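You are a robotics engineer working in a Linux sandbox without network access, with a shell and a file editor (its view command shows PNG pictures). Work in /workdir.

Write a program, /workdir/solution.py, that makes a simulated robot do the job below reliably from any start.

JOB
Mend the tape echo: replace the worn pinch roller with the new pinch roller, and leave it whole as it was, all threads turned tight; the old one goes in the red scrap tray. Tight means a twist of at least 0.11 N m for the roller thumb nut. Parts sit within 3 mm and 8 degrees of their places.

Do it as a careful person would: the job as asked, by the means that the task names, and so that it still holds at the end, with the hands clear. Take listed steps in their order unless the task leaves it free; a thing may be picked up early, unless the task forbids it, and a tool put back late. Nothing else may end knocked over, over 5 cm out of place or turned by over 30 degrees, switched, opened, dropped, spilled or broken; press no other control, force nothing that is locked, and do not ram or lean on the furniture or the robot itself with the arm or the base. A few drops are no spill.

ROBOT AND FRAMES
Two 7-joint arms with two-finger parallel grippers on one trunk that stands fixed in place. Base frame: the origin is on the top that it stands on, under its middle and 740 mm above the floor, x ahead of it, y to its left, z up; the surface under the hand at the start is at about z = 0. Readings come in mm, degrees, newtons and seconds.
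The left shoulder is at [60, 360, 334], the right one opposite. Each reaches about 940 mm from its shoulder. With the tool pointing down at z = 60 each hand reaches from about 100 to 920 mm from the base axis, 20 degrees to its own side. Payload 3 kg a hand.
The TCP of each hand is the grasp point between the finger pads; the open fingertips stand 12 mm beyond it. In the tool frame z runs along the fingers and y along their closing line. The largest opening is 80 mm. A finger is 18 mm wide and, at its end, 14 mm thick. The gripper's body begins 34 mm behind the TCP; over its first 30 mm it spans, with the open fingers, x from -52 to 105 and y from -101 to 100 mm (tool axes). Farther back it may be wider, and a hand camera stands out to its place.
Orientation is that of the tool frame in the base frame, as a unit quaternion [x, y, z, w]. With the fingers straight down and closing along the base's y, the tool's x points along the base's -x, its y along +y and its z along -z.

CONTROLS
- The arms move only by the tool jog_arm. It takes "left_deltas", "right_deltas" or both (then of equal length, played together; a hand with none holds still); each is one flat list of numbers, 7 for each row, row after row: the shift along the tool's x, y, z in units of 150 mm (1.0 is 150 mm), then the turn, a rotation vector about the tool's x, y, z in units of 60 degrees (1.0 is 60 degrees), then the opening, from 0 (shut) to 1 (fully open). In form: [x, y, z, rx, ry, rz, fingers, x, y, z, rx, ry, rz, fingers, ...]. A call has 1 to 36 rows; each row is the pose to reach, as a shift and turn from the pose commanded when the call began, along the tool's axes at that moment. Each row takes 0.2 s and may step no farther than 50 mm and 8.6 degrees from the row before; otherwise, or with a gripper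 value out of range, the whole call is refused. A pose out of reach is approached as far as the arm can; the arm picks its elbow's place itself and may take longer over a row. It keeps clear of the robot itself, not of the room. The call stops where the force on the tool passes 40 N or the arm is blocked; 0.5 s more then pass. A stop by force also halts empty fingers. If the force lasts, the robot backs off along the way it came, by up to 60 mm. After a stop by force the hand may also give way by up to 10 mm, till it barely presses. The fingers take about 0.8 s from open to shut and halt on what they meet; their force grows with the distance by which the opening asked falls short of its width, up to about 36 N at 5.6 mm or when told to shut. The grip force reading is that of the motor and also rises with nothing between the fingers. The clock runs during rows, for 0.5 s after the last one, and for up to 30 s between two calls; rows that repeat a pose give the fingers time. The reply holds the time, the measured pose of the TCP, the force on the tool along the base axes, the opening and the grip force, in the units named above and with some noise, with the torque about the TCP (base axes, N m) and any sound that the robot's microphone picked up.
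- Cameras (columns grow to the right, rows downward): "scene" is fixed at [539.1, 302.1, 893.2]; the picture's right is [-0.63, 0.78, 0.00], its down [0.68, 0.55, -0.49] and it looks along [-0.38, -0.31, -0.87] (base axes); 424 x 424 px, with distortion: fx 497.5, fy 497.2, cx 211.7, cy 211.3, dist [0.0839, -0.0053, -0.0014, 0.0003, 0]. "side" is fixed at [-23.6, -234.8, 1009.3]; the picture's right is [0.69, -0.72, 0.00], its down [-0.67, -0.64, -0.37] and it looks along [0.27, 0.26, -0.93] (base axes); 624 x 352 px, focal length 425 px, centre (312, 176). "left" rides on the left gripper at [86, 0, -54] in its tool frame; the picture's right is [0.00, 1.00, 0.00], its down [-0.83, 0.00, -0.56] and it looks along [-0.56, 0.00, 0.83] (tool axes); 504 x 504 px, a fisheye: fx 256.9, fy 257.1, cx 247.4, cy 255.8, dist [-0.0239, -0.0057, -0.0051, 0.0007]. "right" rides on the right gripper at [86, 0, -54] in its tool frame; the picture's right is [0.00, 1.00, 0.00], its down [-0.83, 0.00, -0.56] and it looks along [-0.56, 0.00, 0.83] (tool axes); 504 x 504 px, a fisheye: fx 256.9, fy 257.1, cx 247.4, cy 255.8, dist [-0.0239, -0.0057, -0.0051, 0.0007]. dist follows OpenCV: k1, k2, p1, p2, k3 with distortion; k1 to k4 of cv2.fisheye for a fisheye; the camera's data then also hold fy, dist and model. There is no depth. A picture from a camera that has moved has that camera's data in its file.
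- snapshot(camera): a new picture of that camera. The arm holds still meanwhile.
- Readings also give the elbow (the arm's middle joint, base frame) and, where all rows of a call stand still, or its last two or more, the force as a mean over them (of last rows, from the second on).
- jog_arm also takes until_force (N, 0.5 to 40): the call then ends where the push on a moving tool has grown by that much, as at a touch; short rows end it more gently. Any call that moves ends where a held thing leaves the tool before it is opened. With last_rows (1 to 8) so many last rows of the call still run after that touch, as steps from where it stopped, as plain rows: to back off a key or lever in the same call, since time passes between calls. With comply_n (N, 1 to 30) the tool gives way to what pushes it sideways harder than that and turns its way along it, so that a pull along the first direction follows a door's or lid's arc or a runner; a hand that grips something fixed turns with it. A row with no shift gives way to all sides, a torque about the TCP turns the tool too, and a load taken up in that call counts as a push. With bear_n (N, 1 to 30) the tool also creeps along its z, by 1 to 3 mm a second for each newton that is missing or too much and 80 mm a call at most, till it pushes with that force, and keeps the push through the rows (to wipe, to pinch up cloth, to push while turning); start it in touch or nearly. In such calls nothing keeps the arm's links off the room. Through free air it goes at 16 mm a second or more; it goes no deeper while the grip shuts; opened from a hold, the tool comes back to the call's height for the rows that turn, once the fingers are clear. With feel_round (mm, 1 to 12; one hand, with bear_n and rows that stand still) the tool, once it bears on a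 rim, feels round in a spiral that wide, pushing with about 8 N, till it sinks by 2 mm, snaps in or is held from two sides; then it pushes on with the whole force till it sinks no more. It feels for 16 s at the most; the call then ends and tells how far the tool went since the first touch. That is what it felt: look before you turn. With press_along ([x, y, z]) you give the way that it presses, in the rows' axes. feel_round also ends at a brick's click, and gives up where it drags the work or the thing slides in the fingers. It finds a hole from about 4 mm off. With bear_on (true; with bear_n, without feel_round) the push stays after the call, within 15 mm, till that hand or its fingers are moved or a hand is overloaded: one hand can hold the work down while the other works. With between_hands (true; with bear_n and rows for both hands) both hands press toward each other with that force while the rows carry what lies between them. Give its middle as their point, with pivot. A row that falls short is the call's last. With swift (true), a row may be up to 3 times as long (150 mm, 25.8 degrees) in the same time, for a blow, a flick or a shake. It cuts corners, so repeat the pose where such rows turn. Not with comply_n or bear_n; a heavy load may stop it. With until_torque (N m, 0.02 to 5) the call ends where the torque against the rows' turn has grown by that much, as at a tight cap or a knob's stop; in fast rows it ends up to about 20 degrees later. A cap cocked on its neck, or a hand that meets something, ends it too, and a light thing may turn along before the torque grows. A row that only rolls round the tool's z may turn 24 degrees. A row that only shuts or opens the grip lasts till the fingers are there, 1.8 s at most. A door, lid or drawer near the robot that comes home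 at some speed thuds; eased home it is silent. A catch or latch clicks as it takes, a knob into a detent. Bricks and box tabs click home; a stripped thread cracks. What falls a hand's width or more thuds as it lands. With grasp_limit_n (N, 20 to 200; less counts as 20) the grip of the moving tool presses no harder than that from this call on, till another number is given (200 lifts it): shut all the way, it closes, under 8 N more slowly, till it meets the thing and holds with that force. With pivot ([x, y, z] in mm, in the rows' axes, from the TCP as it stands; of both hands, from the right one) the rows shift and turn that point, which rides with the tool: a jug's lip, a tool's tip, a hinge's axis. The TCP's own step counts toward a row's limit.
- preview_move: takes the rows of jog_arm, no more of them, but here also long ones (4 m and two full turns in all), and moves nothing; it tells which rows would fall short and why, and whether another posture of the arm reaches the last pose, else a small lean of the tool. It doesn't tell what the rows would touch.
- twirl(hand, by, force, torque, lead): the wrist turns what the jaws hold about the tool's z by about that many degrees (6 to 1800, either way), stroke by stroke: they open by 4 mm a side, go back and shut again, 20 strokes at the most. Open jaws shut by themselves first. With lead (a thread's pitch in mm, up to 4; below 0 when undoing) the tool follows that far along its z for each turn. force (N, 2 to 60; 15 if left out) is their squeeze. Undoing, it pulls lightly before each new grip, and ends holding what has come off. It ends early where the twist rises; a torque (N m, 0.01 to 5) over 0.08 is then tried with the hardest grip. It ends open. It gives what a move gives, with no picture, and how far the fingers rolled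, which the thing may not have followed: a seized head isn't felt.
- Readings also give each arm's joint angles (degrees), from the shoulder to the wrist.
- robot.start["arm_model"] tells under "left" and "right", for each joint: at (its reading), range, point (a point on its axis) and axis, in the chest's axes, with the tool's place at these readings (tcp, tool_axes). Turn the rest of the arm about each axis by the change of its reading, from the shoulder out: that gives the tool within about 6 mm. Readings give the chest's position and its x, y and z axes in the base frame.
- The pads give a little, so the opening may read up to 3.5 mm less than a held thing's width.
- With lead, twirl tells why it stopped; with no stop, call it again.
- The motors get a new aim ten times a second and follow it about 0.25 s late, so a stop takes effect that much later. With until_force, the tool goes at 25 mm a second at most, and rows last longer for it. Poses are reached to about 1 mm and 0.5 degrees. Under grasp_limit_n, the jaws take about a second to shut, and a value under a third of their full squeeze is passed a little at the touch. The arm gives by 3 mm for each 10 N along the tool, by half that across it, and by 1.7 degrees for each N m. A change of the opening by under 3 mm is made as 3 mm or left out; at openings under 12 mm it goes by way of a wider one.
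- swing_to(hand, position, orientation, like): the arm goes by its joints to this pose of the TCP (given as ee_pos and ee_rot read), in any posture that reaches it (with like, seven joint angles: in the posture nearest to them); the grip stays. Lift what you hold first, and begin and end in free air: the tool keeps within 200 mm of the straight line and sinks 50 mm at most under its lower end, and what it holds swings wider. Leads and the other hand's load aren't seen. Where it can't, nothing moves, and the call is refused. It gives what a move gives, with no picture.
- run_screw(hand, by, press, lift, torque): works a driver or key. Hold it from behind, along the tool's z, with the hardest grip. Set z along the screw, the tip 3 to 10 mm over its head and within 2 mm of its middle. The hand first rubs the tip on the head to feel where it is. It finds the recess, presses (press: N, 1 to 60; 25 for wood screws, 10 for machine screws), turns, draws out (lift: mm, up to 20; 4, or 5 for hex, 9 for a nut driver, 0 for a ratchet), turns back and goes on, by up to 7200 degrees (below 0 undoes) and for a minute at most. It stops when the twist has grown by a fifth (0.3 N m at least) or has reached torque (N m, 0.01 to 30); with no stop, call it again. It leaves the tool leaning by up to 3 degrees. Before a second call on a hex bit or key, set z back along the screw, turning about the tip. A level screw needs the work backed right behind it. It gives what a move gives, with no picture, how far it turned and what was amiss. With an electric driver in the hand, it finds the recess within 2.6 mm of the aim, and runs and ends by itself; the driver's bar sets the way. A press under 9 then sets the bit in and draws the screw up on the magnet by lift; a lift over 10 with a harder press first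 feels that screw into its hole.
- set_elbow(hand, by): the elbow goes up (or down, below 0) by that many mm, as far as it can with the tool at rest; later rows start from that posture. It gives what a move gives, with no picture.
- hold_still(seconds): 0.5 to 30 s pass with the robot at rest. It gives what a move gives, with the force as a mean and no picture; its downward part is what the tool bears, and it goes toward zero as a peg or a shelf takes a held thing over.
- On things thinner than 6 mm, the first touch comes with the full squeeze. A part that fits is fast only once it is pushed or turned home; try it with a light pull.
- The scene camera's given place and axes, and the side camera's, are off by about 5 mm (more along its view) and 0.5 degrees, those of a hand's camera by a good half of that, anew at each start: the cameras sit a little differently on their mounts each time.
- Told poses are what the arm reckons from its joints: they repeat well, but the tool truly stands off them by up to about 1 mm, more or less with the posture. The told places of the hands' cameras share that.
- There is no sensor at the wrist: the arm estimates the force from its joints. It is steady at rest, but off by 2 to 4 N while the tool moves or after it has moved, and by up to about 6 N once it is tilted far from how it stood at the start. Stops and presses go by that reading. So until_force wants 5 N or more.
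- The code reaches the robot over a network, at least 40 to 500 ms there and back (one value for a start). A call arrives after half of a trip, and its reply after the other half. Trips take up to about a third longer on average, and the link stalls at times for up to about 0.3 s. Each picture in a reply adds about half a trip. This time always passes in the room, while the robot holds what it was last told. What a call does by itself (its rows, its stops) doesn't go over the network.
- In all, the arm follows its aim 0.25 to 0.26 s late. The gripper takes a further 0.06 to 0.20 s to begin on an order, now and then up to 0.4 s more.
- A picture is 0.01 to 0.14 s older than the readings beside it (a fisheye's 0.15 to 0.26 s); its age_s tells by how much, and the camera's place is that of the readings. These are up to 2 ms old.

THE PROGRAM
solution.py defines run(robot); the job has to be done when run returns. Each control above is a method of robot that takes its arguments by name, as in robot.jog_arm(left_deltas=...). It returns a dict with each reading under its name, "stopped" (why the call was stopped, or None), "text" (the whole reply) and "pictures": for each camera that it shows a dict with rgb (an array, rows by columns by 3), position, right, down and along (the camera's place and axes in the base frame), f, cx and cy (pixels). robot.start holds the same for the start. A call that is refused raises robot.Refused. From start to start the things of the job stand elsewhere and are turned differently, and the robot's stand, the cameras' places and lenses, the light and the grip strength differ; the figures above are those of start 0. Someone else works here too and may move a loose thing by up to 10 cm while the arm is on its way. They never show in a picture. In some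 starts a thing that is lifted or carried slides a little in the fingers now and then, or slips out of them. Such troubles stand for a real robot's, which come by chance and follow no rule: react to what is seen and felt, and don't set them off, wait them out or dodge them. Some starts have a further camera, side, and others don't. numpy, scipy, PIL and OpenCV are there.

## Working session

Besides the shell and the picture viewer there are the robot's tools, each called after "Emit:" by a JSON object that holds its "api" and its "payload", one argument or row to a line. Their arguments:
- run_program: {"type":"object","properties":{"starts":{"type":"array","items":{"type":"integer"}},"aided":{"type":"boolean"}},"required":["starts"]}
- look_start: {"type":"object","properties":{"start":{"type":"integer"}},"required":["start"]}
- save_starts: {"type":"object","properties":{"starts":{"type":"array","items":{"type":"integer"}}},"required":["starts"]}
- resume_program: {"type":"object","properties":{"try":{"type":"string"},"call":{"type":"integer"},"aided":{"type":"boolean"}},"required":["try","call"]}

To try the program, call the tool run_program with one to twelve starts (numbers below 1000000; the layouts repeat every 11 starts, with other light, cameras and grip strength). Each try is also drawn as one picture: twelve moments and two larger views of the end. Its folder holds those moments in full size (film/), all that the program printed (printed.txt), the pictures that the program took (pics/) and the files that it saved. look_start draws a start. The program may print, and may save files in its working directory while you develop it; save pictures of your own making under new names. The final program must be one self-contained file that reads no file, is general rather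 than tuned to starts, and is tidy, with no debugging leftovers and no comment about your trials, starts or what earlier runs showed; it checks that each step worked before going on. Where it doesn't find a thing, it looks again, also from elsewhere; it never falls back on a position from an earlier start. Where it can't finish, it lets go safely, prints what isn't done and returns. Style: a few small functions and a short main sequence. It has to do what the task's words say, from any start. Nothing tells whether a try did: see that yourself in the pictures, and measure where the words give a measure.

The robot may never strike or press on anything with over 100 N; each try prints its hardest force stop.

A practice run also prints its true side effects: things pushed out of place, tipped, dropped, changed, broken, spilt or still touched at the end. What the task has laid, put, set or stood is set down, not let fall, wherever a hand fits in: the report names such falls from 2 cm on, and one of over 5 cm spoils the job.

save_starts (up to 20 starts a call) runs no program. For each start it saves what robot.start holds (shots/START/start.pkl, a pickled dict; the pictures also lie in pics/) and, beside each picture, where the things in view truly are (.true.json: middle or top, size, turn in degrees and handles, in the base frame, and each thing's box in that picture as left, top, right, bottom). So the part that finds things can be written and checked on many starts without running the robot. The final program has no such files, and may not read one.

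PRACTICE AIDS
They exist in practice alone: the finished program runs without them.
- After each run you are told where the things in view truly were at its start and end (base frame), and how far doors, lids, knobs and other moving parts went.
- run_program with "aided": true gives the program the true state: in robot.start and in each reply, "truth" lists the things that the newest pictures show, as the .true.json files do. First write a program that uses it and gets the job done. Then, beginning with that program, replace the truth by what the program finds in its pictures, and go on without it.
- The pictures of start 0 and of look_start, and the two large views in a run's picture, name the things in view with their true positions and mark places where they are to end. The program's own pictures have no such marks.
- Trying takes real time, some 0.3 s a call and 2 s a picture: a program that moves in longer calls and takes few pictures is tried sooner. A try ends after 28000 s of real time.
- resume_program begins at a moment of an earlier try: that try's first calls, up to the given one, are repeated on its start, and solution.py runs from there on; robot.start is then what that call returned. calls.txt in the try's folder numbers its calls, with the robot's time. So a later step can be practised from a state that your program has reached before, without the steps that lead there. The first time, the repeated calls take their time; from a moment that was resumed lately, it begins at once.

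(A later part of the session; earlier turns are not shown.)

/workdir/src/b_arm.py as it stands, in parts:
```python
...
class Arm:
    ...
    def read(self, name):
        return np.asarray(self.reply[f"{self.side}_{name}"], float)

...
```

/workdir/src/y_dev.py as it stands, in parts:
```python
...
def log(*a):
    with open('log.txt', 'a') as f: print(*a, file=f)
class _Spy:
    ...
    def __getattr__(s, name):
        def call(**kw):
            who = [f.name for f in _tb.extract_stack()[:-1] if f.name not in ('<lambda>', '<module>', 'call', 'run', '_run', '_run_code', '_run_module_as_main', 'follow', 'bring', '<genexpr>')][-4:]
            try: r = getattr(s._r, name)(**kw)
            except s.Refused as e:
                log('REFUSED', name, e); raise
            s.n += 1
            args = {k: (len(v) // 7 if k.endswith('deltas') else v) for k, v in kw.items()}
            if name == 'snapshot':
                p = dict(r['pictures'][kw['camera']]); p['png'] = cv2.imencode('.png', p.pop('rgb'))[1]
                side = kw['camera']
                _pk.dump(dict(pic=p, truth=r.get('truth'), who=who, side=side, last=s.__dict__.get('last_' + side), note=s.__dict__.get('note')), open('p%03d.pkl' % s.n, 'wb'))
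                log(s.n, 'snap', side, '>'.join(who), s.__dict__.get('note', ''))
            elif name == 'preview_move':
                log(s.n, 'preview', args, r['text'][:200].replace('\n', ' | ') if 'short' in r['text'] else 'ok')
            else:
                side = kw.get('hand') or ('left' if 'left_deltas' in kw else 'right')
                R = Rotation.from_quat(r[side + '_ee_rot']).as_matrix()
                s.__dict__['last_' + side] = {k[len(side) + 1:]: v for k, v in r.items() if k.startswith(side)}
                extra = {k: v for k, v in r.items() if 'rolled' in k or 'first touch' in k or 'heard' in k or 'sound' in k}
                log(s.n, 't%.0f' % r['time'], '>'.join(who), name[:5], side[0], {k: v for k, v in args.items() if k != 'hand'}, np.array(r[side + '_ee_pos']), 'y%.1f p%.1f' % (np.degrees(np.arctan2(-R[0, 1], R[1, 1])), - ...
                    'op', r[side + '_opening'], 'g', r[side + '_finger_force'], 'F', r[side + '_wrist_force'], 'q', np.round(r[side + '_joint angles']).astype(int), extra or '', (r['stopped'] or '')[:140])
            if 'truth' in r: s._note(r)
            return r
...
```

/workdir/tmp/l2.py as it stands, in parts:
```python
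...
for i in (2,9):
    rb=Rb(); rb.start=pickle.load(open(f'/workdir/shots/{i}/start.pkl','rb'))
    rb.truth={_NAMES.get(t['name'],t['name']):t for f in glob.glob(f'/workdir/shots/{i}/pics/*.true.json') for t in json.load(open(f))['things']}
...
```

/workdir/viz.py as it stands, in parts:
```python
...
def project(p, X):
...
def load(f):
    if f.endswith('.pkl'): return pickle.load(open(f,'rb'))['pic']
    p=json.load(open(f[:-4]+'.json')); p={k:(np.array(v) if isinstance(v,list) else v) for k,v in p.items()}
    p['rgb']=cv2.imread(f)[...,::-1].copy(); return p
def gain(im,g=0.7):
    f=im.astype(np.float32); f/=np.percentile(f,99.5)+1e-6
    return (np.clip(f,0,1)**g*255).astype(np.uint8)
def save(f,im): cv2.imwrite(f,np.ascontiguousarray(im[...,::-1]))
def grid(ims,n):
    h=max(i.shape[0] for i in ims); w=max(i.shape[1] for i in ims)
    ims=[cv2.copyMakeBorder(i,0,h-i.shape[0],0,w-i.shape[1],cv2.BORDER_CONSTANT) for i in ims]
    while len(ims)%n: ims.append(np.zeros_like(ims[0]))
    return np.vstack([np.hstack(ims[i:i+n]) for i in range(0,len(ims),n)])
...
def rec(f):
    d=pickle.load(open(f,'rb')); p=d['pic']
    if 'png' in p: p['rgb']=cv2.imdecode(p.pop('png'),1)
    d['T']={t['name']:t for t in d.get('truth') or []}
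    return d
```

View /workdir/tmp/a.png

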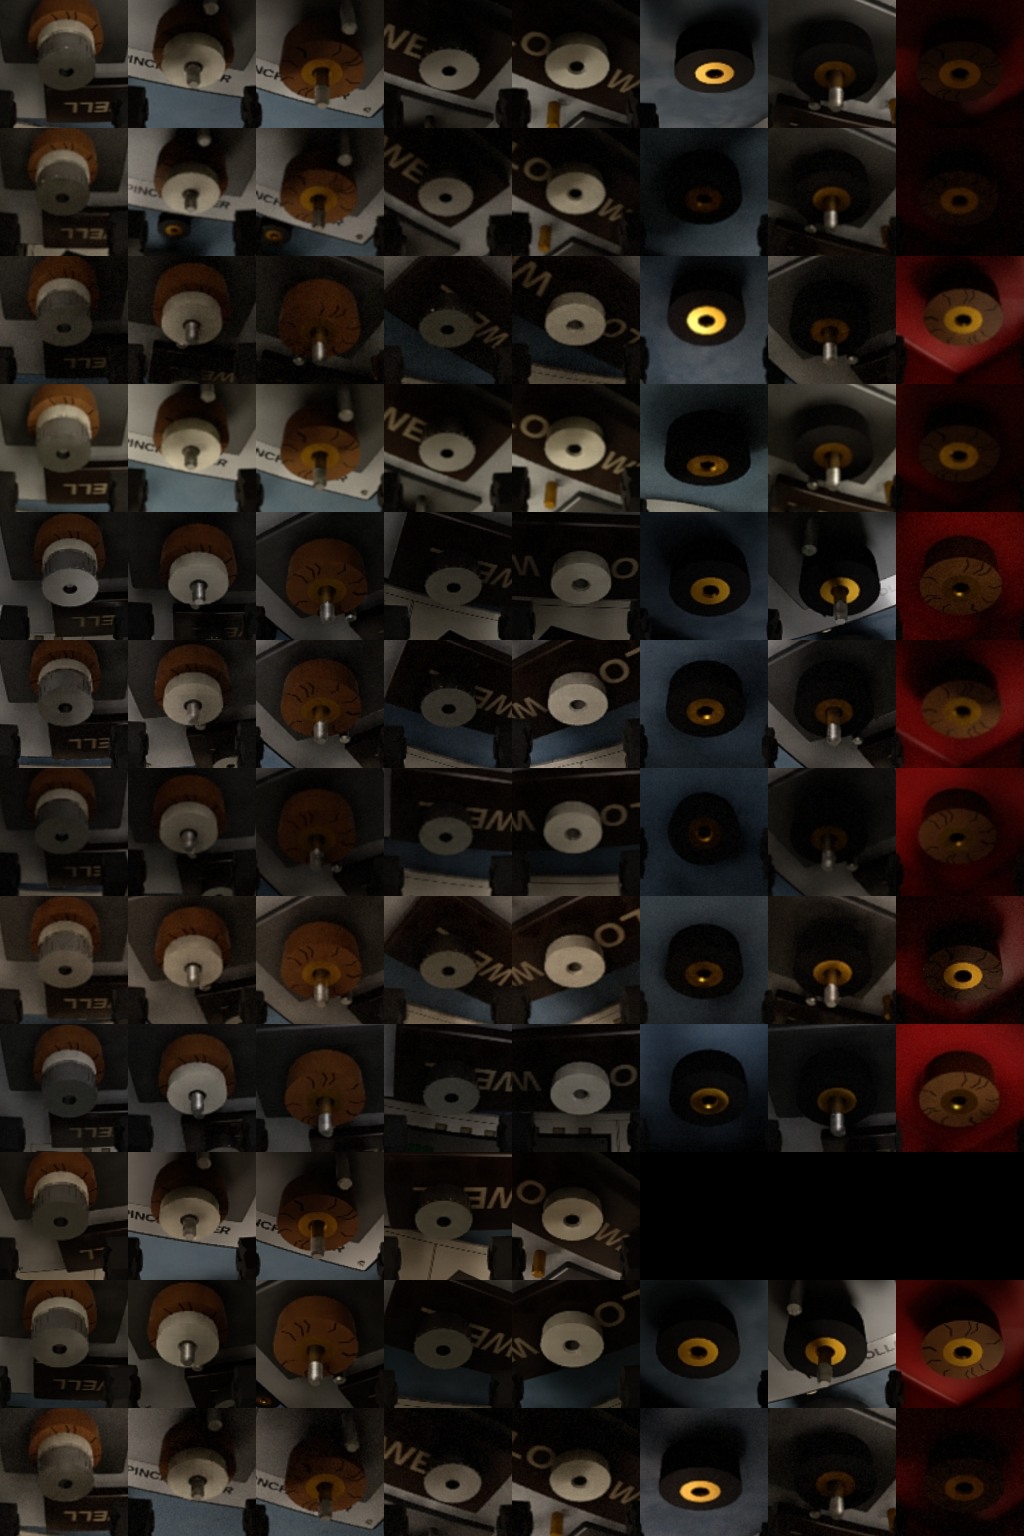

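```bash
cd /workdir; python - <<'EOF'
import sys; sys.path.insert(0,'/workdir')
import viz,pickle,numpy as np,cv2
np.set_printoptions(precision=2,suppress=True,linewidth=200)
I=pickle.load(open('/workdir/tmp/index.pkl','rb'))
runs=sorted({r['run'] for r in I if r['run'][:3] in('010','012')})
for run in runs[::2]:
    c=[r for r in I if r['run']==run and r['note'] and r['note'][0]=='find'][2]
    rgb=viz.rec(c['f'])['pic']['rgb'].astype(np.float32)
    g=rgb[...,1]; m=cv2.GaussianBlur(g,(0,0),2); hp=g-cv2.GaussianBlur(g,(0,0),1)
    out=[]
    for lo,hi in ((0,4),(4,10),(10,25),(25,60),(60,120),(120,250)):
        k=(m>=lo)&(m<hi); out.append(1.48*np.median(np.abs(hp[k])) if k.sum()>200 else np.nan)
    print(run,c['side'],np.array(out),'body',np.median(rgb[460:490,200:300].reshape(-1,3),axis=0),'corner',rgb[480:,:20].mean((0,1)))
# colours after white balance on the gripper's body
def col(r,X):
    p=viz.rec(r['f'])['pic']; rgb=cv2.GaussianBlur(p['rgb'].astype(np.float32),(0,0),1)
    w=np.median(rgb[460:490,200:300].reshape(-1,3),axis=0); rgb=rgb*w.mean()/w
    uv=viz.project(p,X).astype(int).clip(0,503); return np.median(rgb[uv[:,1],uv[:,0]],axis=0)
a=np.linspace(0,6.28,16); ring=np.c_[np.cos(a),np.sin(a),0*a]
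for name,z,rad in (('hood',-16,27),('new roller',0,5.3),('new roller',0,14),('worn roller',0,5.3),('worn roller',0,14),('washer',0,8),('thumb nut',0,8)):
    C=[]
    for r in I:
        if r['note'] and r['note'][0]=='find' and r['note'][1]==name and name in r['T'] and r['run'][:3]!='011' and len(C)<400:
            t=r['T'][name]; X=np.array([*t['centre'][:2],t['foot_top_z'][1]+z])
            if np.linalg.norm(X-r['pos'])<170 and t['tilt']<3: C.append(col(r,X+rad*ring))
    C=np.array(C); L=np.log(C+4); ch=np.c_[L[:,0]-L[:,1],L[:,1]-L[:,2]]
    print(name,rad,len(C),'lum',np.percentile(C.mean(1),[2,50,98]),'r-g',np.percentile(ch[:,0],[2,16,50,84,98]),'g-b',np.percentile(ch[:,1],[2,16,50,84,98]))
EOF
```

```text
010_start22 left [0.48 0.91 1.35 1.59 1.13 1.09] body [147. 141. 123.] corner [0.42 0.5  0.41]
010_start24 right [0.52 1.   1.44 1.26 1.26 0.97] body [143. 139. 136.] corner [0.53 0.52 0.55]
010_start26 right [0.44 0.86 1.25 1.   0.98 0.83] body [154. 142. 125.] corner [0.43 0.42 0.42]
010_start28 left [0.27 0.64 0.79 1.46 0.72 0.67] body [103.  99.  88.] corner [0.23 0.22 0.25]
010_start30 left [0.3  0.66 0.93 0.84 0.66 0.59] body [79. 72. 58.] corner [0.28 0.24 0.31]
010_start32 left [0.29 0.65 0.93 0.67 0.82 0.87] body [54. 49. 39.] corner [0.26 0.25 0.24]
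012_start34 right [0.45 0.95 1.21 1.08 1.04 0.89] body [110. 104.  95.] corner [0.45 0.41 0.47]
012_start36 left [0.91 1.68 2.43 2.05 1.81 1.69] body [112. 104.  95.] corner [0.9  1.01 0.94]
012_start38 left [0.49 0.98 1.27 1.33 1.04 0.94] body [97. 94. 93.] corner [0.53 0.52 0.44]
012_start40 left [0.53 1.06 1.4  1.21 1.08 1.07] body [75. 71. 67.] corner [0.58 0.5  0.49]
012_start42 left [0.54 1.13 1.42 1.41 1.2  1.  ] body [121. 118. 118.] corner [0.53 0.43 0.39]
012_start44 left [0.32 0.73 1.3  0.85 0.79 0.65] body [137. 129. 117.] corner [0.22 0.23 0.23]
hood 27 107 lum [10.68 27.   64.08] r-g [-1.18 -1.07 -0.93 -0.48 -0.29] g-b [0.24 0.41 0.89 1.02 1.11]
new roller 5.3 71 lum [  7.45  24.16 135.99] r-g [0.15 0.34 0.44 0.52 0.62] g-b [0.3  0.75 1.27 1.47 1.79]
new roller 14 71 lum [ 2.2   5.69 56.39] r-g [-0.08 -0.    0.05  0.1   0.19] g-b [-0.07 -0.02  0.03  0.11  0.33]
worn roller 5.3 81 lum [11.33 28.58 97.92] r-g [0.25 0.37 0.45 0.55 0.62] g-b [0.82 1.21 1.45 1.66 1.79]
worn roller 14 81 lum [ 6.95 28.67 56.9 ] r-g [0.26 0.43 0.53 0.59 0.73] g-b [0.34 0.51 0.76 0.85 0.93]
washer 8 88 lum [ 48.43  92.15 135.9 ] r-g [-0.02  0.01  0.03  0.04  0.06] g-b [-0.02  0.03  0.09  0.12  0.17]
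thumb nut 8 103 lum [ 25.19  43.08 160.8 ] r-g [-0.03  0.    0.02  0.05  0.11] g-b [-0.1   0.01  0.14  0.17  0.24]
```

```bash
cd /workdir; cat > tmp/sight0.py <<'EOF'
import numpy as np, cv2
from scipy.spatial.transform import Rotation
def around(count):
    angles = np.linspace(0, 2 * np.pi, count, endpoint=False)
    return np.c_[np.cos(angles), np.sin(angles)]

# tint (red over green, green over blue) and lightness beside the surroundings
GREEN, RED, BRASS, RUST = (-0.65, 0.62, 0), (0.95, 0.1, 0), (0.33, 0.88, 0.1), (0.52, 0.76, 0)
BLACK, STEEL, WHITE = (0.05, 0.05, -0.25), (0.05, 0.25, 0.1), (0.08, 0.25, 0.2)

def circle(radius, count=24):
    return radius / np.cos(np.pi / count) * around(count)

def oblong(u0, u1, v0, v1, count=7):
    corners = [(u0, v0), (u1, v0), (u1, v1), (u0, v1), (u0, v0)]
    return np.vstack([np.linspace(a, b, count, endpoint=False) for a, b in zip(corners, corners[1:])])

def prism(outline, foot, top, colour, walls=True):
    a, b = outline, np.roll(outline, -1, axis=0)
    spots = 0.36 * (a + b) + 0.28 * outline.mean(axis=0)
    one = np.ones((len(a), 1))
    wall = walls * (b - a)[:, ::-1] * [1, -1]
    return np.vstack([np.stack([np.c_[a, z * one], np.c_[b, z * one], np.c_[spots, z * one],
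                                np.c_[wall, 0 * one], one * [0, 0, up], one * colour], 1) for z, up in ((foot, -1), (top, 1))])

def disc(w,h,colour,hub=None):
    return np.vstack([prism(circle(w/2),0,h,colour), prism(circle(3,8),0,h,BLACK,False)]+([prism(circle(7.5,16),0,h,hub,False)] if hub else []))
SK={'hood':(77,np.vstack([prism(oblong(-37.5,37.5,-45.5,45.5),0,61,GREEN),prism(circle(11,16),61,77,BLACK)])),
 'thumb nut':(12,disc(24,12,STEEL)),'washer':(8,disc(26,8,WHITE)),'worn roller':(16,disc(37,16,RUST,BRASS)),'new roller':(16,disc(37,16,BLACK,BRASS)),
 'tray':(35,prism(oblong(-55,55,-55,55),0,35,RED))}
def blur(image, sigma):
    return cv2.GaussianBlur(image, (0, 0), sigma)
class View:
    def __init__(self, picture, shift=0):
        self.lens, self.eye = picture, np.add(picture["position"], shift)
        self.axes = np.array([picture[k] for k in ("right", "down", "along")])
        rgb = picture["rgb"].astype(np.float32)
        white = np.median(rgb[460:490, 200:300], axis=(0, 1))
        smooth = blur(rgb, 1)
        dx, dy = (cv2.Sobel(smooth, -1, *order) for order in ((1, 0), (0, 1)))
        xx, yy, xy = (dx * dx).sum(2), (dy * dy).sum(2), (dx * dy).sum(2)
        usual = cv2.dilate(xx + yy, np.ones((3,3))) + 3 * np.median((xx + yy)[100:400,100:400])
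        levels = np.log(smooth * white.mean() / white + 4)
        tint = -np.diff(levels, axis=2)
        tint /= np.sqrt((tint ** 2).sum(2, keepdims=True) + 0.1)
        light = levels.mean(2)
        self.maps = np.dstack([(xx - yy) / usual, 2 * xy / usual, tint, 0.3 * np.tanh(2*(light - blur(light, 20)))]).astype(np.float32)
        self.cache={}
    def pixels(self, points):
        x, y, z = np.moveaxis(((points - self.eye) @ self.axes.T).astype(np.float32), -1, 0)
        r = np.hypot(x, y) + 1e-6
        t = np.arctan2(r, z)
        scale = t * np.polyval(np.float32([*self.lens["dist"][::-1], 1]), t * t) / r
        return np.stack([self.lens["f"] * x * scale + self.lens["cx"], self.lens["fy"] * y * scale + self.lens["cy"]], -1).astype(np.float32)
    def sample(self, pixels, sigma):
        if sigma not in self.cache:
            m=self.maps.copy(); m[...,:2]=blur(m[...,:2],sigma)*np.hypot(1,sigma/1.2); self.cache[sigma]=(m[...,:2].copy(),m[...,2:].copy())
        return self.cache[sigma]
def attitude(places):
    return (Rotation.from_rotvec(np.c_[places[:, 4:], 0 * places[:, 0]], degrees=True) * Rotation.from_euler("z", places[:, 3], degrees=True)).as_matrix()
def likeness(view, name, places, sigma, parts=False):
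    h, sk = SK[name]
    R, middle = attitude(places), places[:, :3] + [0, 0, h / 2]
    local = sk[:, :3] - [0, 0, h / 2]
    eye = np.einsum('ni,nij->nj', view.eye - middle, R)
    wall, face = (eye @ sk[:, k].T > np.sum(local[:, 0] * sk[:, k], axis=1) for k in (3, 4))
    px = view.pixels(local.reshape(-1, 3) @ R.transpose(0, 2, 1) + middle[:, None]).reshape(len(places), -1, 3, 2)
    E, C = view.sample(None, sigma)
    d = px[:, :, 1] - px[:, :, 0]
    e = cv2.remap(E, (px[:, :, 0] + px[:, :, 1]) / 2, None, cv2.INTER_LINEAR)
    x, y = d[..., 0], d[..., 1]
    edge = (e[..., 0] * (y * y - x * x) - e[..., 1] * 2 * x * y) / (x * x + y * y + 1e-6)
    c = cv2.remap(C, np.ascontiguousarray(px[:, :, 2]), None, cv2.INTER_LINEAR, borderValue=(9,9,9))
    col = np.exp(-((c - sk[:, 5]) ** 2).sum(-1) / 0.2)
    seen = wall | face
    a, b = (edge * seen).sum(1) / seen.sum(1), (col * face).sum(1) / (face.sum(1) + 1e-6)
    return (a, b) if parts else a + 0.5*b
def search(views, name, seeds, spread, keep=12, rng=np.random.default_rng(0)):
    def score(places, sigma): return np.concatenate([sum(likeness(v, name, places[i:i+4000], sigma) for v in views) for i in range(0,len(places),4000)]) / len(views)
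    best = seeds[np.argsort(-score(seeds, 2))[:keep]]
    for sigma, size in ((2,1),(2,.7),(1,.5),(1,.35),(.5,.25),(.5,.18),(.5,.12),(.5,.08)):
        noise = rng.normal(size=(40, *best.shape)) * spread * size; noise[0] = 0
        tries = best + noise
        s = score(tries.reshape(-1, 6), sigma).reshape(40, -1)
        best = tries[s.argmax(0), np.arange(len(best))]
    k = s.max(0).argmax()
    return best[k], s.max()
EOF
cat > tmp/ev1.py <<'EOF'
import sys; sys.path[:0]=['/workdir','/workdir/tmp']
import viz,pickle,numpy as np,cv2,time
from sight0 import *
np.set_printoptions(precision=2,suppress=True,linewidth=200)
I=pickle.load(open('/workdir/tmp/index.pkl','rb'))
rng=np.random.default_rng(1); out=[]; t0=time.time()
for r in I:
    if not(r['note'] and r['note'][0]=='find' and r['note'][1] in r['T']) or r['run'][:3]!='012': continue
    name=r['note'][1]; t=r['T'][name]
    if t['tilt']>3 or np.linalg.norm(np.array(t['centre'])-r['pos'])>190: continue
    true=np.array([*t['centre'][:2],t['foot_top_z'][0],t['yaw']+90,0,0])
    p=viz.rec(r['f'])['pic']; v=View(p)
    seeds=true+rng.uniform(-1,1,(1000,6))*[15,15,0,8*(name=='hood'),0,0]
    b,s=search([v],name,seeds,np.array([2,2,0,2*(name=='hood'),0,0]),4)
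    e,c=likeness(v,name,b[None],.5,True)
    Rt=Rotation.from_quat(r['last']['ee_rot']).as_matrix()
    out.append(dict(f=r['f'],run=r['run'],side=r['side'],name=name,z=true[2],err=((b-true)[:3]@Rt)[:2],dyaw=(b-true)[3],s=s,e=e[0],c=c[0],b=b))
print(len(out),time.time()-t0); pickle.dump(out,open('/workdir/tmp/ev1.pkl','wb'))
for o in out:
    same=[q['err'] for q in out if q['run']==o['run'] and q['side']==o['side']]; o['off']=np.median(same,axis=0); o['res']=o['err']-o['off']
for k in sorted({(o['name'],round(o['z']/4)*4) for o in out}):
    O=[o for o in out if (o['name'],round(o['z']/4)*4)==k]
    print(k,len(O),'res mean',np.mean([o['res'] for o in O],0),'max',np.abs([o['res'] for o in O]).max(0),'edge',np.percentile([o['e'] for o in O],[0,50,100]),'col',np.percentile([o['c'] for o in O],[0,50,100]),'yaw',np.percentile([o['dyaw'] for o in O],[0,50,100]) if k[0]=='hood' else '')
print({(o['run'][-2:],o['side'][0]):tuple(o['off'].round(1).tolist()) for o in out})
EOF
python tmp/ev1.py
```

```text
264 30.656696319580078
('hood', 0) 43 res mean [ 1.17 -0.16] max [4.09 5.69] edge [0.18 0.26 0.62] col [0.65 0.75 0.85] yaw [-6.27  0.22  7.29]
('hood', 64) 26 res mean [1.01 0.29] max [2.99 2.49] edge [0.19 0.37 0.62] col [0.64 0.77 0.88] yaw [-9.32 -0.25  3.12]
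('new roller', 0) 11 res mean [-0.69  0.03] max [3.89 0.85] edge [0.32 0.43 0.48] col [0.45 0.6  0.7 ] yaw 
('new roller', 72) 14 res mean [ 0.28 -0.01] max [1.36 1.47] edge [0.22 0.27 0.38] col [0.43 0.57 0.67] yaw 
('new roller', 76) 11 res mean [-0.59 -0.37] max [3.4  1.24] edge [0.17 0.22 0.32] col [0.53 0.63 0.66] yaw 
('thumb nut', 72) 23 res mean [-1.03  0.17] max [9.14 3.92] edge [0.25 0.38 0.63] col [0.21 0.64 0.79] yaw 
('thumb nut', 100) 22 res mean [0.25 0.13] max [7.57 1.66] edge [0.25 0.39 0.59] col [0.28 0.64 0.87] yaw 
('thumb nut', 108) 23 res mean [-0.32 -0.03] max [1.68 0.69] edge [0.42 0.52 0.57] col [0.62 0.72 0.78] yaw 
('washer', 72) 27 res mean [-0.32  0.03] max [2.83 1.68] edge [0.4  0.54 0.78] col [0.51 0.75 0.81] yaw 
('washer', 92) 23 res mean [-0.43  0.28] max [3.33 1.8 ] edge [0.31 0.4  0.66] col [0.38 0.73 0.81] yaw 
('worn roller', 4) 11 res mean [-0.44 -0.41] max [1.38 1.86] edge [0.27 0.42 0.52] col [0.53 0.65 0.72] yaw 
('worn roller', 72) 16 res mean [-0.25 -0.12] max [2.58 1.01] edge [0.32 0.42 0.54] col [0.63 0.74 0.77] yaw 
('worn roller', 76) 14 res mean [-0.68  0.49] max [3.11 1.17] edge [0.19 0.28 0.36] col [0.61 0.69 0.71] yaw 
{('34', 'r'): (3.3, 0.4), ('34', 'l'): (4.9, 3.0), ('35', 'r'): (3.0, -1.2), ('36', 'l'): (1.3, -1.3), ('36', 'r'): (8.6, 1.9), ('37', 'r'): (3.2, -0.6), ('37', 'l'): (-1.3, 1.4), ('38', 'l'): (-0.9, 2.6), ('38', 'r'): (1.2, 0.2), ('39', 'l'): (6.3, 0.2), ('39', 'r'): (3.0, 0.2), ('40', 'l'): (3.0, -1.9), ('40', 'r'): (2.6, -0.9), ('41', 'l'): (-0.3, -0.1), ('41', 'r'): (-2.3, 0.8), ('42', 'l'): (-0.0, 1.5), ('42', 'r'): (-0.9, -0.6), ('43', 'l'): (3.3, -1.9), ('44', 'l'): (4.2, -2.7), ('44', 'r'): (2.6, 1.2), ('45', 'r'): (-0.1, 1.2), ('45', 'l'): (-2.9, -2.1)}
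```

```bash
cd /workdir; python - <<'EOF'
import sys; sys.path[:0]=['/workdir','/workdir/tmp']
import viz,pickle,numpy as np,cv2
I=pickle.load(open('/workdir/tmp/index.pkl','rb'))
S=[r for r in I if r['note'] is None and r['run'][:3]=='012']
ims=[]
for r in S[::9][:4]:
    p=viz.rec(r['f'])['pic']; print(r['f'],r['last']['opening'],p['f'],p['cx'],p['cy'])
    ims.append(cv2.resize(viz.gain(p['rgb'],0.55)[300:460,50:450],None,fx=2.5,fy=2.5,interpolation=cv2.INTER_CUBIC))
viz.save('tmp/a.png',viz.grid(ims[:3],1))
EOF
```

```text
/workdir/runs/012_start34/p006.pkl 80.0 256.9 247.4 255.8
/workdir/runs/012_start37/p006.pkl 80.1 256.9 247.4 255.8
/workdir/runs/012_start40/p006.pkl 80.0 256.9 247.4 255.8
/workdir/runs/012_start43/p006.pkl 80.0 256.9 247.4 255.8
```

View /workdir/tmp/a.png

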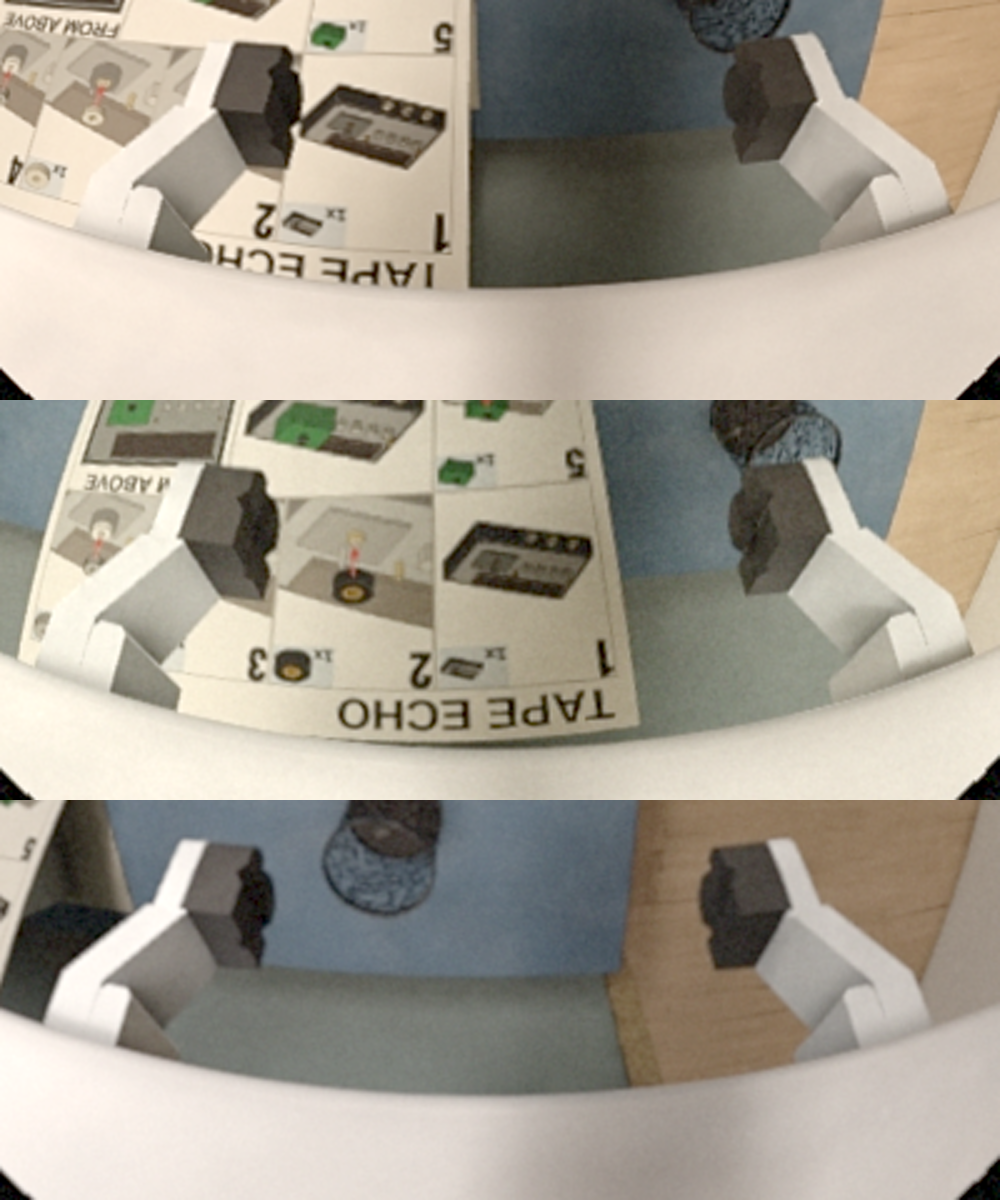

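```bash
cd /workdir; cat > tmp/cal1.py <<'EOF'
import sys; sys.path[:0]=['/workdir','/workdir/tmp']
import viz,pickle,numpy as np,cv2,time
from sight0 import *
import sight0
from scipy.optimize import minimize
np.set_printoptions(precision=2,suppress=True,linewidth=200)
I=pickle.load(open('/workdir/tmp/index.pkl','rb'))
S=[r for r in I if r['note'] is None and r['run'][:3] in('010','012') and r['last'] and r['last']['opening']>79]
print(len(S))
def toolview(r):
    p=viz.rec(r['f'])['pic']; R=Rotation.from_quat(r['last']['ee_rot']).as_matrix()@np.diag([-1,1,-1.])
    q=dict(p); q['position']=(np.array(p['position'])-r['last']['ee_pos'])@R
    for k in('right','down','along'): q[k]=np.array(p[k])@R
    return View(q),q
V=[toolview(r) for r in S]
print(V[0][1]['position'],V[0][1]['along'],V[1][1]['position'],V[1][1]['along'])
def sketch(d):
    xh,yi,yb,yo,zt,zr=d
    L=[[(-xh,yi,zt),(-xh,yo,zt),(-xh,yo,zr-1)],[(-xh,yb,zt),(-xh,yb,zr),(xh,yb,zr),(xh,yi,zr)]]
    rows=[]
    for s in (1,-1):
        for l in L:
            for a,b in zip(l,l[1:]):
                P=np.linspace(a,b,7)*[1,s,1]
                for p,q in zip(P,P[1:]): rows.append([p,q,(-xh,s*(yi+yb)/2,(zt+zr)/2),(0,0,0),(-1,0,0),BLACK])
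    return np.array(rows,float)
d=np.array([9,43,50,54,-12,6.])
rng=np.random.default_rng(0)
for it in range(4):
    SK['f']=(0,sketch(d)); B=[];Sc=[]
    for v,q in V:
        b,s=search([v],'f',rng.normal(size=(3000,6))*[4,4,4,0,0,0],np.array([1.5,1.5,1.5,0,0,0]),4); B.append(b);Sc.append(s)
    B=np.array(B); m=B.mean(0); print(it,d,'mean',m[:3],'sd',B.std(0)[:3],np.percentile(Sc,[0,10,50,100]))
    def cost(dd):
        SK['f']=(0,sketch(dd[:6])); return -np.mean([likeness(v,'f',(b+np.r_[dd[6:],0,0,0])[None],1.0 if it<2 else .5,True)[0][0] for (v,q),b in zip(V[::3],B[::3])])
    x=minimize(cost,np.r_[d,0,0,0],method='Powell',options=dict(xtol=.05,ftol=1e-3,maxfev=500)).x; print('  ',x); d=x[:6]
SK['f']=(0,sketch(d))
for r,b,s in list(zip(S,B,Sc))[:24]: print(r['run'],r['side'],b[:3],'%.2f'%s)
ims=[]
for (v,q),b in list(zip(V,B))[:27:9]:
    im=cv2.resize(viz.gain(q['rgb'],.55),None,fx=3,fy=3,interpolation=cv2.INTER_CUBIC)
    px=(v.pixels(SK['f'][1][:,:2]+b[:3])+.5)*3-.5
    for a,c in px: cv2.line(im,tuple((a*8).astype(int)),tuple((c*8).astype(int)),(255,0,0),1,cv2.LINE_AA,3)
    ims.append(im[900:1230,250:1250])
viz.save('/workdir/tmp/a.png',viz.grid(ims,1))
EOF
time python tmp/cal1.py
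```

```text
72
[-86.69  -0.25  54.71] [ 0.56 -0.   -0.83] [-86.68   0.59  54.39] [ 0.56 -0.   -0.83]
0 [  9.  43.  50.  54. -12.   6.] mean [ 1.81  0.38 -2.61] sd [2.65 1.76 2.79] [0.6  0.67 0.79 0.93]
   [ 9.52 41.73 49.79 54.75 -8.66  5.63  0.28  0.04  0.21]
1 [ 9.52 41.73 49.79 54.75 -8.66  5.63] mean [ 1.4   0.29 -2.55] sd [2.27 1.75 2.64] [0.87 0.97 1.09 1.29]
   [ 9.56 41.79 49.72 54.79 -8.63  5.64  0.01 -0.02  0.  ]
2 [ 9.56 41.79 49.72 54.79 -8.63  5.64] mean [ 1.4   0.29 -2.54] sd [2.27 1.75 2.63] [0.87 0.96 1.09 1.29]
   [ 9.56 41.18 49.71 54.79 -8.62  5.64  0.    0.    0.  ]
3 [ 9.56 41.18 49.71 54.79 -8.62  5.64] mean [ 1.38  0.29 -2.52] sd [2.26 1.75 2.63] [0.87 0.96 1.1  1.29]
   [ 9.56 41.17 49.72 54.79 -8.62  5.64  0.    0.   -0.  ]
010_start22 left [0.35 2.88 0.34] 1.12
010_start22 left [0.47 3.47 0.08] 1.15
010_start22 right [-0.12 -3.79 -1.52] 1.03
010_start23 left [-0.01  2.26 -4.09] 1.06
010_start23 left [-0.54  1.54 -3.91] 1.11
010_start23 right [-0.8   2.67 -2.53] 1.05
010_start24 left [ 2.61 -0.41  3.57] 1.14
010_start24 left [ 2.52 -0.25  3.81] 1.18
010_start24 right [-1.1  -0.13 -0.14] 1.13
010_start25 left [-1.17 -0.54 -4.38] 1.19
010_start25 left [-0.65 -0.01 -3.97] 1.06
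010_start25 right [ 1.13 -0.3  -1.52] 1.03
010_start26 left [-0.49  1.97  0.16] 1.07
010_start26 left [-0.53  2.02  0.3 ] 1.08
010_start26 right [ 1.6   3.58 -1.69] 0.89
010_start27 left [ 2.93 -0.49 -4.86] 1.00
010_start27 left [ 2.45 -0.27 -4.48] 1.14
010_start27 right [ 3.16 -3.07  0.51] 0.97
010_start28 left [ 1.32 -1.2  -2.02] 1.13
010_start28 left [ 1.1  -1.16 -2.35] 1.17
010_start28 right [ 0.16  0.65 -6.11] 1.19
010_start29 left [-3.21 -0.22 -3.4 ] 1.13
010_start29 left [-2.63  0.2  -3.39] 1.12
010_start29 right [ 6.33 -1.77  1.09] 1.11
real	0m29.259s
user	0m45.263s
sys	0m2.619s
```

View /workdir/tmp/a.png

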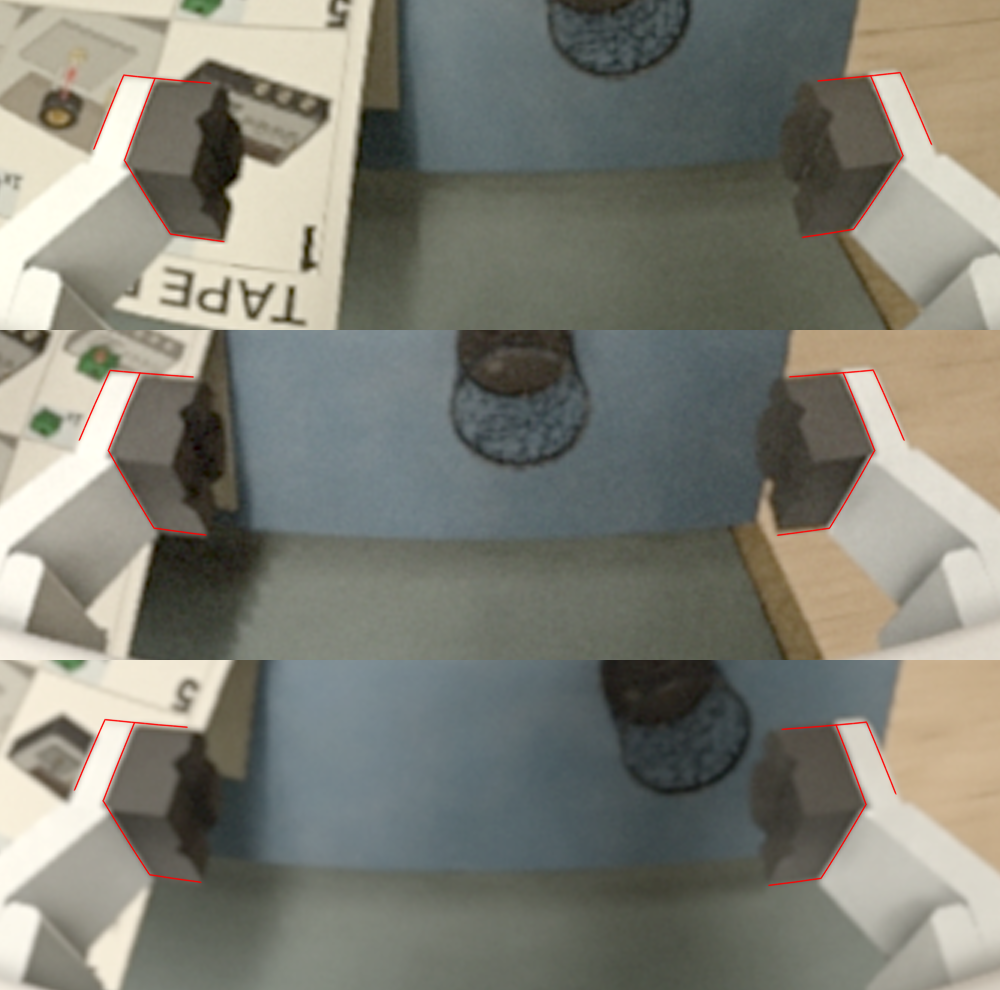

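```bash
cd /workdir; cat > tmp/cal2.py <<'EOF'
import sys; sys.path[:0]=['/workdir','/workdir/tmp']
import viz,pickle,numpy as np,cv2,time
from sight0 import *
from scipy.optimize import minimize
np.set_printoptions(precision=2,suppress=True,linewidth=200)
I=pickle.load(open('/workdir/tmp/index.pkl','rb'))
st=pickle.load(open('/workdir/shots/3/start.pkl','rb')); p=st['pictures']['left']
R=Rotation.from_quat(st['left_ee_rot']).as_matrix()@np.diag([-1,1,-1.])
NOM=dict(position=(np.array(p['position'])-st['left_ee_pos'])@R,**{k:np.array(p[k])@R for k in('right','down','along')}); print(NOM)
S=[r for r in I if r['note'] is None and r['run'][:3] in('010','012') and r['last'] and r['last']['opening']>79]
V=[View({**viz.rec(r['f'])['pic'],**NOM}) for r in S]
def poly(d):
    xh,yi,yb,yo,zt,zr=d
    L=[[(-xh,yi,zt),(-xh,yo,zt),(-xh,yo,zr-1)],[(-xh,yb,zt),(-xh,yb,zr),(xh,yb,zr),(xh,yi,zr)]]
    rows=[]
    for s in (1,-1):
        for l in L:
            for a,b in zip(l,l[1:]):
                P=np.linspace(a,b,7)*[1,s,1]
                for p,q in zip(P,P[1:]): rows.append([p,q,(-xh,s*(yi+yb)/2,(zt+zr)/2),(0,0,0),(-1,0,0),BLACK])
    return np.array(rows,float)
def boxes(d):
    x0,x1,yi,yb,zt,zr=d
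    return np.vstack([prism(oblong(x0,x1,yi,yb),zt,zr,BLACK),prism(oblong(x0,x1,-yb,-yi),zt,zr,BLACK)])
rng=np.random.default_rng(0); res={}
for nm,sk in (('poly',poly([9.5,42,49.7,54.8,-8.6,5.6])),('box',boxes([-9.5,9.5,42,49.7,-8.6,5.6]))):
    SK['f']=(0,sk); B=[];Sc=[]
    for v in V:
        b,s=search([v],'f',rng.normal(size=(4000,6))*[4,4,4,0,0,0],np.array([1.5,1.5,1.5,0,0,0]),6); B.append(b[:3]);Sc.append(s)
    B=np.array(B); res[nm]=B; print(nm,'mean',B.mean(0),'sd',B.std(0),np.percentile(Sc,[0,10,50,100]))
    print('  repeat',np.abs(B[0::3]-B[1::3]).max(0),(B[0::3]-B[1::3]).std(0))
d=res['box']-res['poly']; print(d.mean(0),d.std(0),np.abs(d).max(0))
cal={}
for r,b in zip(S,res['poly']): cal.setdefault((r['run'][-2:],r['side']),[]).append(b)
cal={k:np.mean(v,0) for k,v in cal.items()}; pickle.dump(cal,open('/workdir/tmp/cal.pkl','wb'))
out=pickle.load(open('/workdir/tmp/ev1.pkl','rb')); X=[];Y=[]
for k,b in cal.items():
    e=[o['err'] for o in out if (o['run'][-2:],o['side'])==k and o['name']!='hood']
    if len(e)>3: X.append(np.r_[b,1]);Y.append(np.median(e,0))
X,Y=np.array(X),np.array(Y); c=np.linalg.lstsq(X,Y,rcond=None)[0]; print(len(X),c.T,(X@c-Y).std(0),np.abs(X@c-Y).max(0))
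EOF
time python tmp/cal2.py
```

```text
{'position': array([-86.29,  -0.21,  54.97]), 'right': array([-0.,  1.,  0.]), 'down': array([0.83, 0.  , 0.56]), 'along': array([ 0.56,  0.  , -0.83])}
poly mean [ 1.27  0.27 -2.09] sd [2.25 1.72 2.65] [0.89 0.96 1.09 1.29]
  repeat [0.12 0.14 0.14] [0.06 0.05 0.06]
box mean [ 2.02  0.16 -2.32] sd [2.23 1.75 2.72] [0.55 0.59 0.73 0.9 ]
  repeat [1.09 0.45 0.24] [0.43 0.16 0.1 ]
[ 0.75 -0.11 -0.24] [0.39 0.16 0.14] [1.89 0.46 0.57]
13 [[-1.11  0.19 -0.94  1.05]
 [-0.11  1.08 -0.06  0.03]] [0.79 0.3 ] [1.51 0.58]
real	0m27.649s
user	0m32.877s
sys	0m2.614s
```

```bash
cd /workdir; cat > tmp/cal3.py <<'EOF'
exec(open('/workdir/tmp/cal2.py').read().split("rng=np")[0].replace("V=[View","V0=[0 for r in []]#"))
cal=pickle.load(open('/workdir/tmp/cal.pkl','rb'))
C=[r for r in I if r['note'] and r['run'][:3] in('012',) and r['last'] and 30<r['last']['opening']<42 and r['last']['finger_force']<1][::3]
rng=np.random.default_rng(0); D=[]
for r in C:
    v=View({**viz.rec(r['f'])['pic'],**NOM}); k=(80-r['last']['opening'])/2
    SK['f']=(0,poly([9.5,42-k,49.7-k,54.8-k,-8.6,5.6])); c=cal[r['run'][-2:],r['side']]
    b,s=search([v],'f',np.r_[c,0,0,0]+rng.normal(size=(500,6))*[2,2,2,0,0,0],np.array([1.5,1.5,1.5,0,0,0]),4); D.append([*(b[:3]-c),k,s])
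D=np.array(D); print(len(D),np.median(D,0),D.std(0))
for i in range(11):
    st=pickle.load(open(f'/workdir/shots/{i}/start.pkl','rb'))
    for s in('left','right'):
        p=st['pictures'][s]; R=Rotation.from_quat(st[s+'_ee_rot']).as_matrix(); print(i,s,(np.array(p['position'])-st[s+'_ee_pos'])@R,np.array(p['along'])@R,p['f'],p['cx'],st[s+'_ee_rot'],st[s+'_opening'])
EOF
python tmp/cal3.py
```

```text
{'position': array([-86.29,  -0.21,  54.97]), 'right': array([-0.,  1.,  0.]), 'down': array([0.83, 0.  , 0.56]), 'along': array([ 0.56,  0.  , -0.83])}
64 [ 0.64 -0.01 -0.59 21.12  1.01] [0.23 0.11 0.27 0.76 0.08]
0 left [ 86.2  -0.2 -54.7] [-0.56 -0.    0.83] 256.9 247.4 [0.0, 1.0, 0.0, 0.0] 80.1
0 right [ 86.3   0.  -54. ] [-0.56 -0.    0.83] 256.9 247.4 [0.0, 1.0, 0.0, 0.0] 80.1
1 left [ 86.3   0.1 -54.9] [-0.56 -0.    0.83] 256.9 247.4 [0.0, 1.0, 0.0, 0.0] 79.9
1 right [ 85.9   0.  -53.9] [-0.56 -0.    0.83] 256.9 247.4 [0.0, 1.0, 0.0, 0.0] 79.9
2 left [ 86.1   0.2 -54.4] [-0.56  0.    0.83] 256.9 247.4 [0.0, 1.0, 0.0, 0.0] 80.0
2 right [ 86.7    0.43 -54.1 ] [-0.56  0.    0.83] 256.9 247.4 [0.001, 1.0, 0.0, 0.0] 80.0
3 left [ 86.29  -0.21 -54.97] [-0.56  0.    0.83] 256.9 247.4 [0.0, 1.0, -0.001, 0.001] 80.0
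3 right [ 86.3    0.33 -53.8 ] [-0.56  0.    0.83] 256.9 247.4 [0.001, 1.0, 0.0, 0.0] 80.0
4 left [ 87.3   0.  -53.9] [-0.56  0.    0.83] 256.9 247.4 [0.0, 1.0, 0.0, 0.0] 80.0
4 right [ 86.49   0.17 -53.77] [-0.56  0.    0.83] 256.9 247.4 [-0.001, 1.0, -0.001, 0.001] 80.0
5 left [ 86.   -0.1 -55.2] [-0.56 -0.    0.83] 256.9 247.4 [0.0, 1.0, 0.0, 0.0] 79.9
5 right [ 86.2   0.1 -53.6] [-0.56 -0.    0.83] 256.9 247.4 [0.0, 1.0, 0.0, 0.0] 79.9
6 left [ 86.2   0.1 -54.8] [-0.56 -0.    0.83] 256.9 247.4 [0.0, 1.0, 0.0, 0.0] 80.0
6 right [ 86.5   -0.05 -53.6 ] [-0.56 -0.    0.83] 256.9 247.4 [-0.002, 1.0, 0.0, 0.0] 80.0
7 left [ 85.9   0.  -54.5] [-0.56  0.    0.83] 256.9 247.4 [0.0, 1.0, 0.0, 0.0] 80.0
7 right [ 86.21   0.37 -53.83] [-0.56  0.    0.83] 256.9 247.4 [-0.001, 1.0, 0.0, -0.001] 80.0
8 left [ 86.   -0.3 -54.8] [-0.56 -0.    0.83] 256.9 247.4 [0.0, 1.0, 0.0, 0.0] 80.0
8 right [ 86.1    0.23 -53.6 ] [-0.56  0.    0.83] 256.9 247.4 [0.001, 1.0, 0.0, 0.0] 80.0
9 left [ 85.7  -0.1 -55.1] [-0.56  0.    0.83] 256.9 247.4 [0.0, 1.0, 0.0, 0.0] 79.9
9 right [ 86.41   0.21 -53.63] [-0.56  0.    0.83] 256.9 247.4 [0.0, 1.0, 0.001, -0.001] 79.9
10 left [ 86.4   0.  -54.6] [-0.56  0.    0.83] 256.9 247.4 [0.0, 1.0, 0.0, 0.0] 79.9
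10 right [ 86.    -0.16 -53.8 ] [-0.56  0.    0.83] 256.9 247.4 [0.001, 1.0, 0.001, 0.0] 79.9
```

```bash
cd /workdir; cat > tmp/lib1.py <<'EOF'
exec(open('/workdir/tmp/cal2.py').read().split("rng=np")[0].replace("V=[View","V0=[0 for r in []]#").replace("; print(NOM)",""))
import os
NOM['position']=np.array([-86.2,0,54.2])
PAD=[9.4,41.4,49.0,54.0,-9.8,4.3]
def getcal():
    f='/workdir/tmp/cal_b.pkl'
    cal=pickle.load(open(f,'rb')) if os.path.exists(f) else {}
    rng=np.random.default_rng(0); SK['f']=(0,poly(PAD))
    for r in S:
        k=r['run'],r['side']
        if k not in cal: cal[k]=search([View({**viz.rec(r['f'])['pic'],**NOM})],'f',rng.normal(size=(4000,6))*[4,4,4,0,0,0],np.array([1.5,1.5,1.5,0,0,0]),6)[0][:3]
    pickle.dump(cal,open(f,'wb')); return cal
CAL=getcal()
def view(r,extra=0):
    p=viz.rec(r['f'])['pic']
    H=np.array([p[k] for k in('right','down','along')]).T@np.array([NOM[k] for k in('right','down','along')])
    v=View(p,-H@(CAL[r['run'],r['side']]+extra)); v.H=H; v.rgb=p['rgb']; return v
def draw(v,name,place,zoom=2,im=None):
    if im is None: im=cv2.resize(viz.gain(v.rgb,.55),None,fx=zoom,fy=zoom,interpolation=cv2.INTER_CUBIC)
    h,sk=SK[name]; R=attitude(place[None])[0]; mid=place[:3]+[0,0,h/2]; loc=sk[:,:2]-[0,0,h/2]; eye=(v.eye-mid)@R
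    seen=((eye-loc[:,0])*sk[:,3]).sum(1)>0; seen|=((eye-loc[:,0])*sk[:,4]).sum(1)>0
    px=(v.pixels(loc[seen]@R.T+mid)+.5)*zoom-.5
    for a,c in px: cv2.line(im,tuple((a*8).astype(int)),tuple((((a+c)/2)*8).astype(int)),(255,0,0),1,cv2.LINE_AA,3)
    return im
def tplace(t): return np.array([*t['centre'][:2],t['foot_top_z'][0],t['yaw']+90,0,0])
EOF
cat > tmp/m1.py <<'EOF'
exec(open('/workdir/tmp/lib1.py').read())
SK['m']=(0,np.vstack([prism(oblong(-63,119,-70,200),0,62,STEEL),prism(oblong(62,112,-20,185),62,72,RUST),prism(oblong(-27,41,-42,42),62,68,BLACK)]))
ims=[]
for run,name,z,k in (('012_start37','hood',62,0),('012_start41','hood',0,0),('012_start37','thumb nut',101,0),('012_start41','washer',92,0)):
    r=[r for r in I if r['run']==run and r['note'] and r['note'][0]=='find' and r['note'][1]==name and abs(r['T'][name]['foot_top_z'][0]-z)<2][k]
    v=view(r); im=draw(v,name,tplace(r['T'][name]),1.4)
    if name!='hood': im=draw(v,'m',np.array([*r['T'][name]['centre'][:2],0,r['T']['echo']['yaw']+90,0,0]),1.4,im)
    ims.append(im[:620])
viz.save('/workdir/tmp/a.png',viz.grid(ims,2))
EOF
python tmp/m1.py
```

```text
(no output)
```

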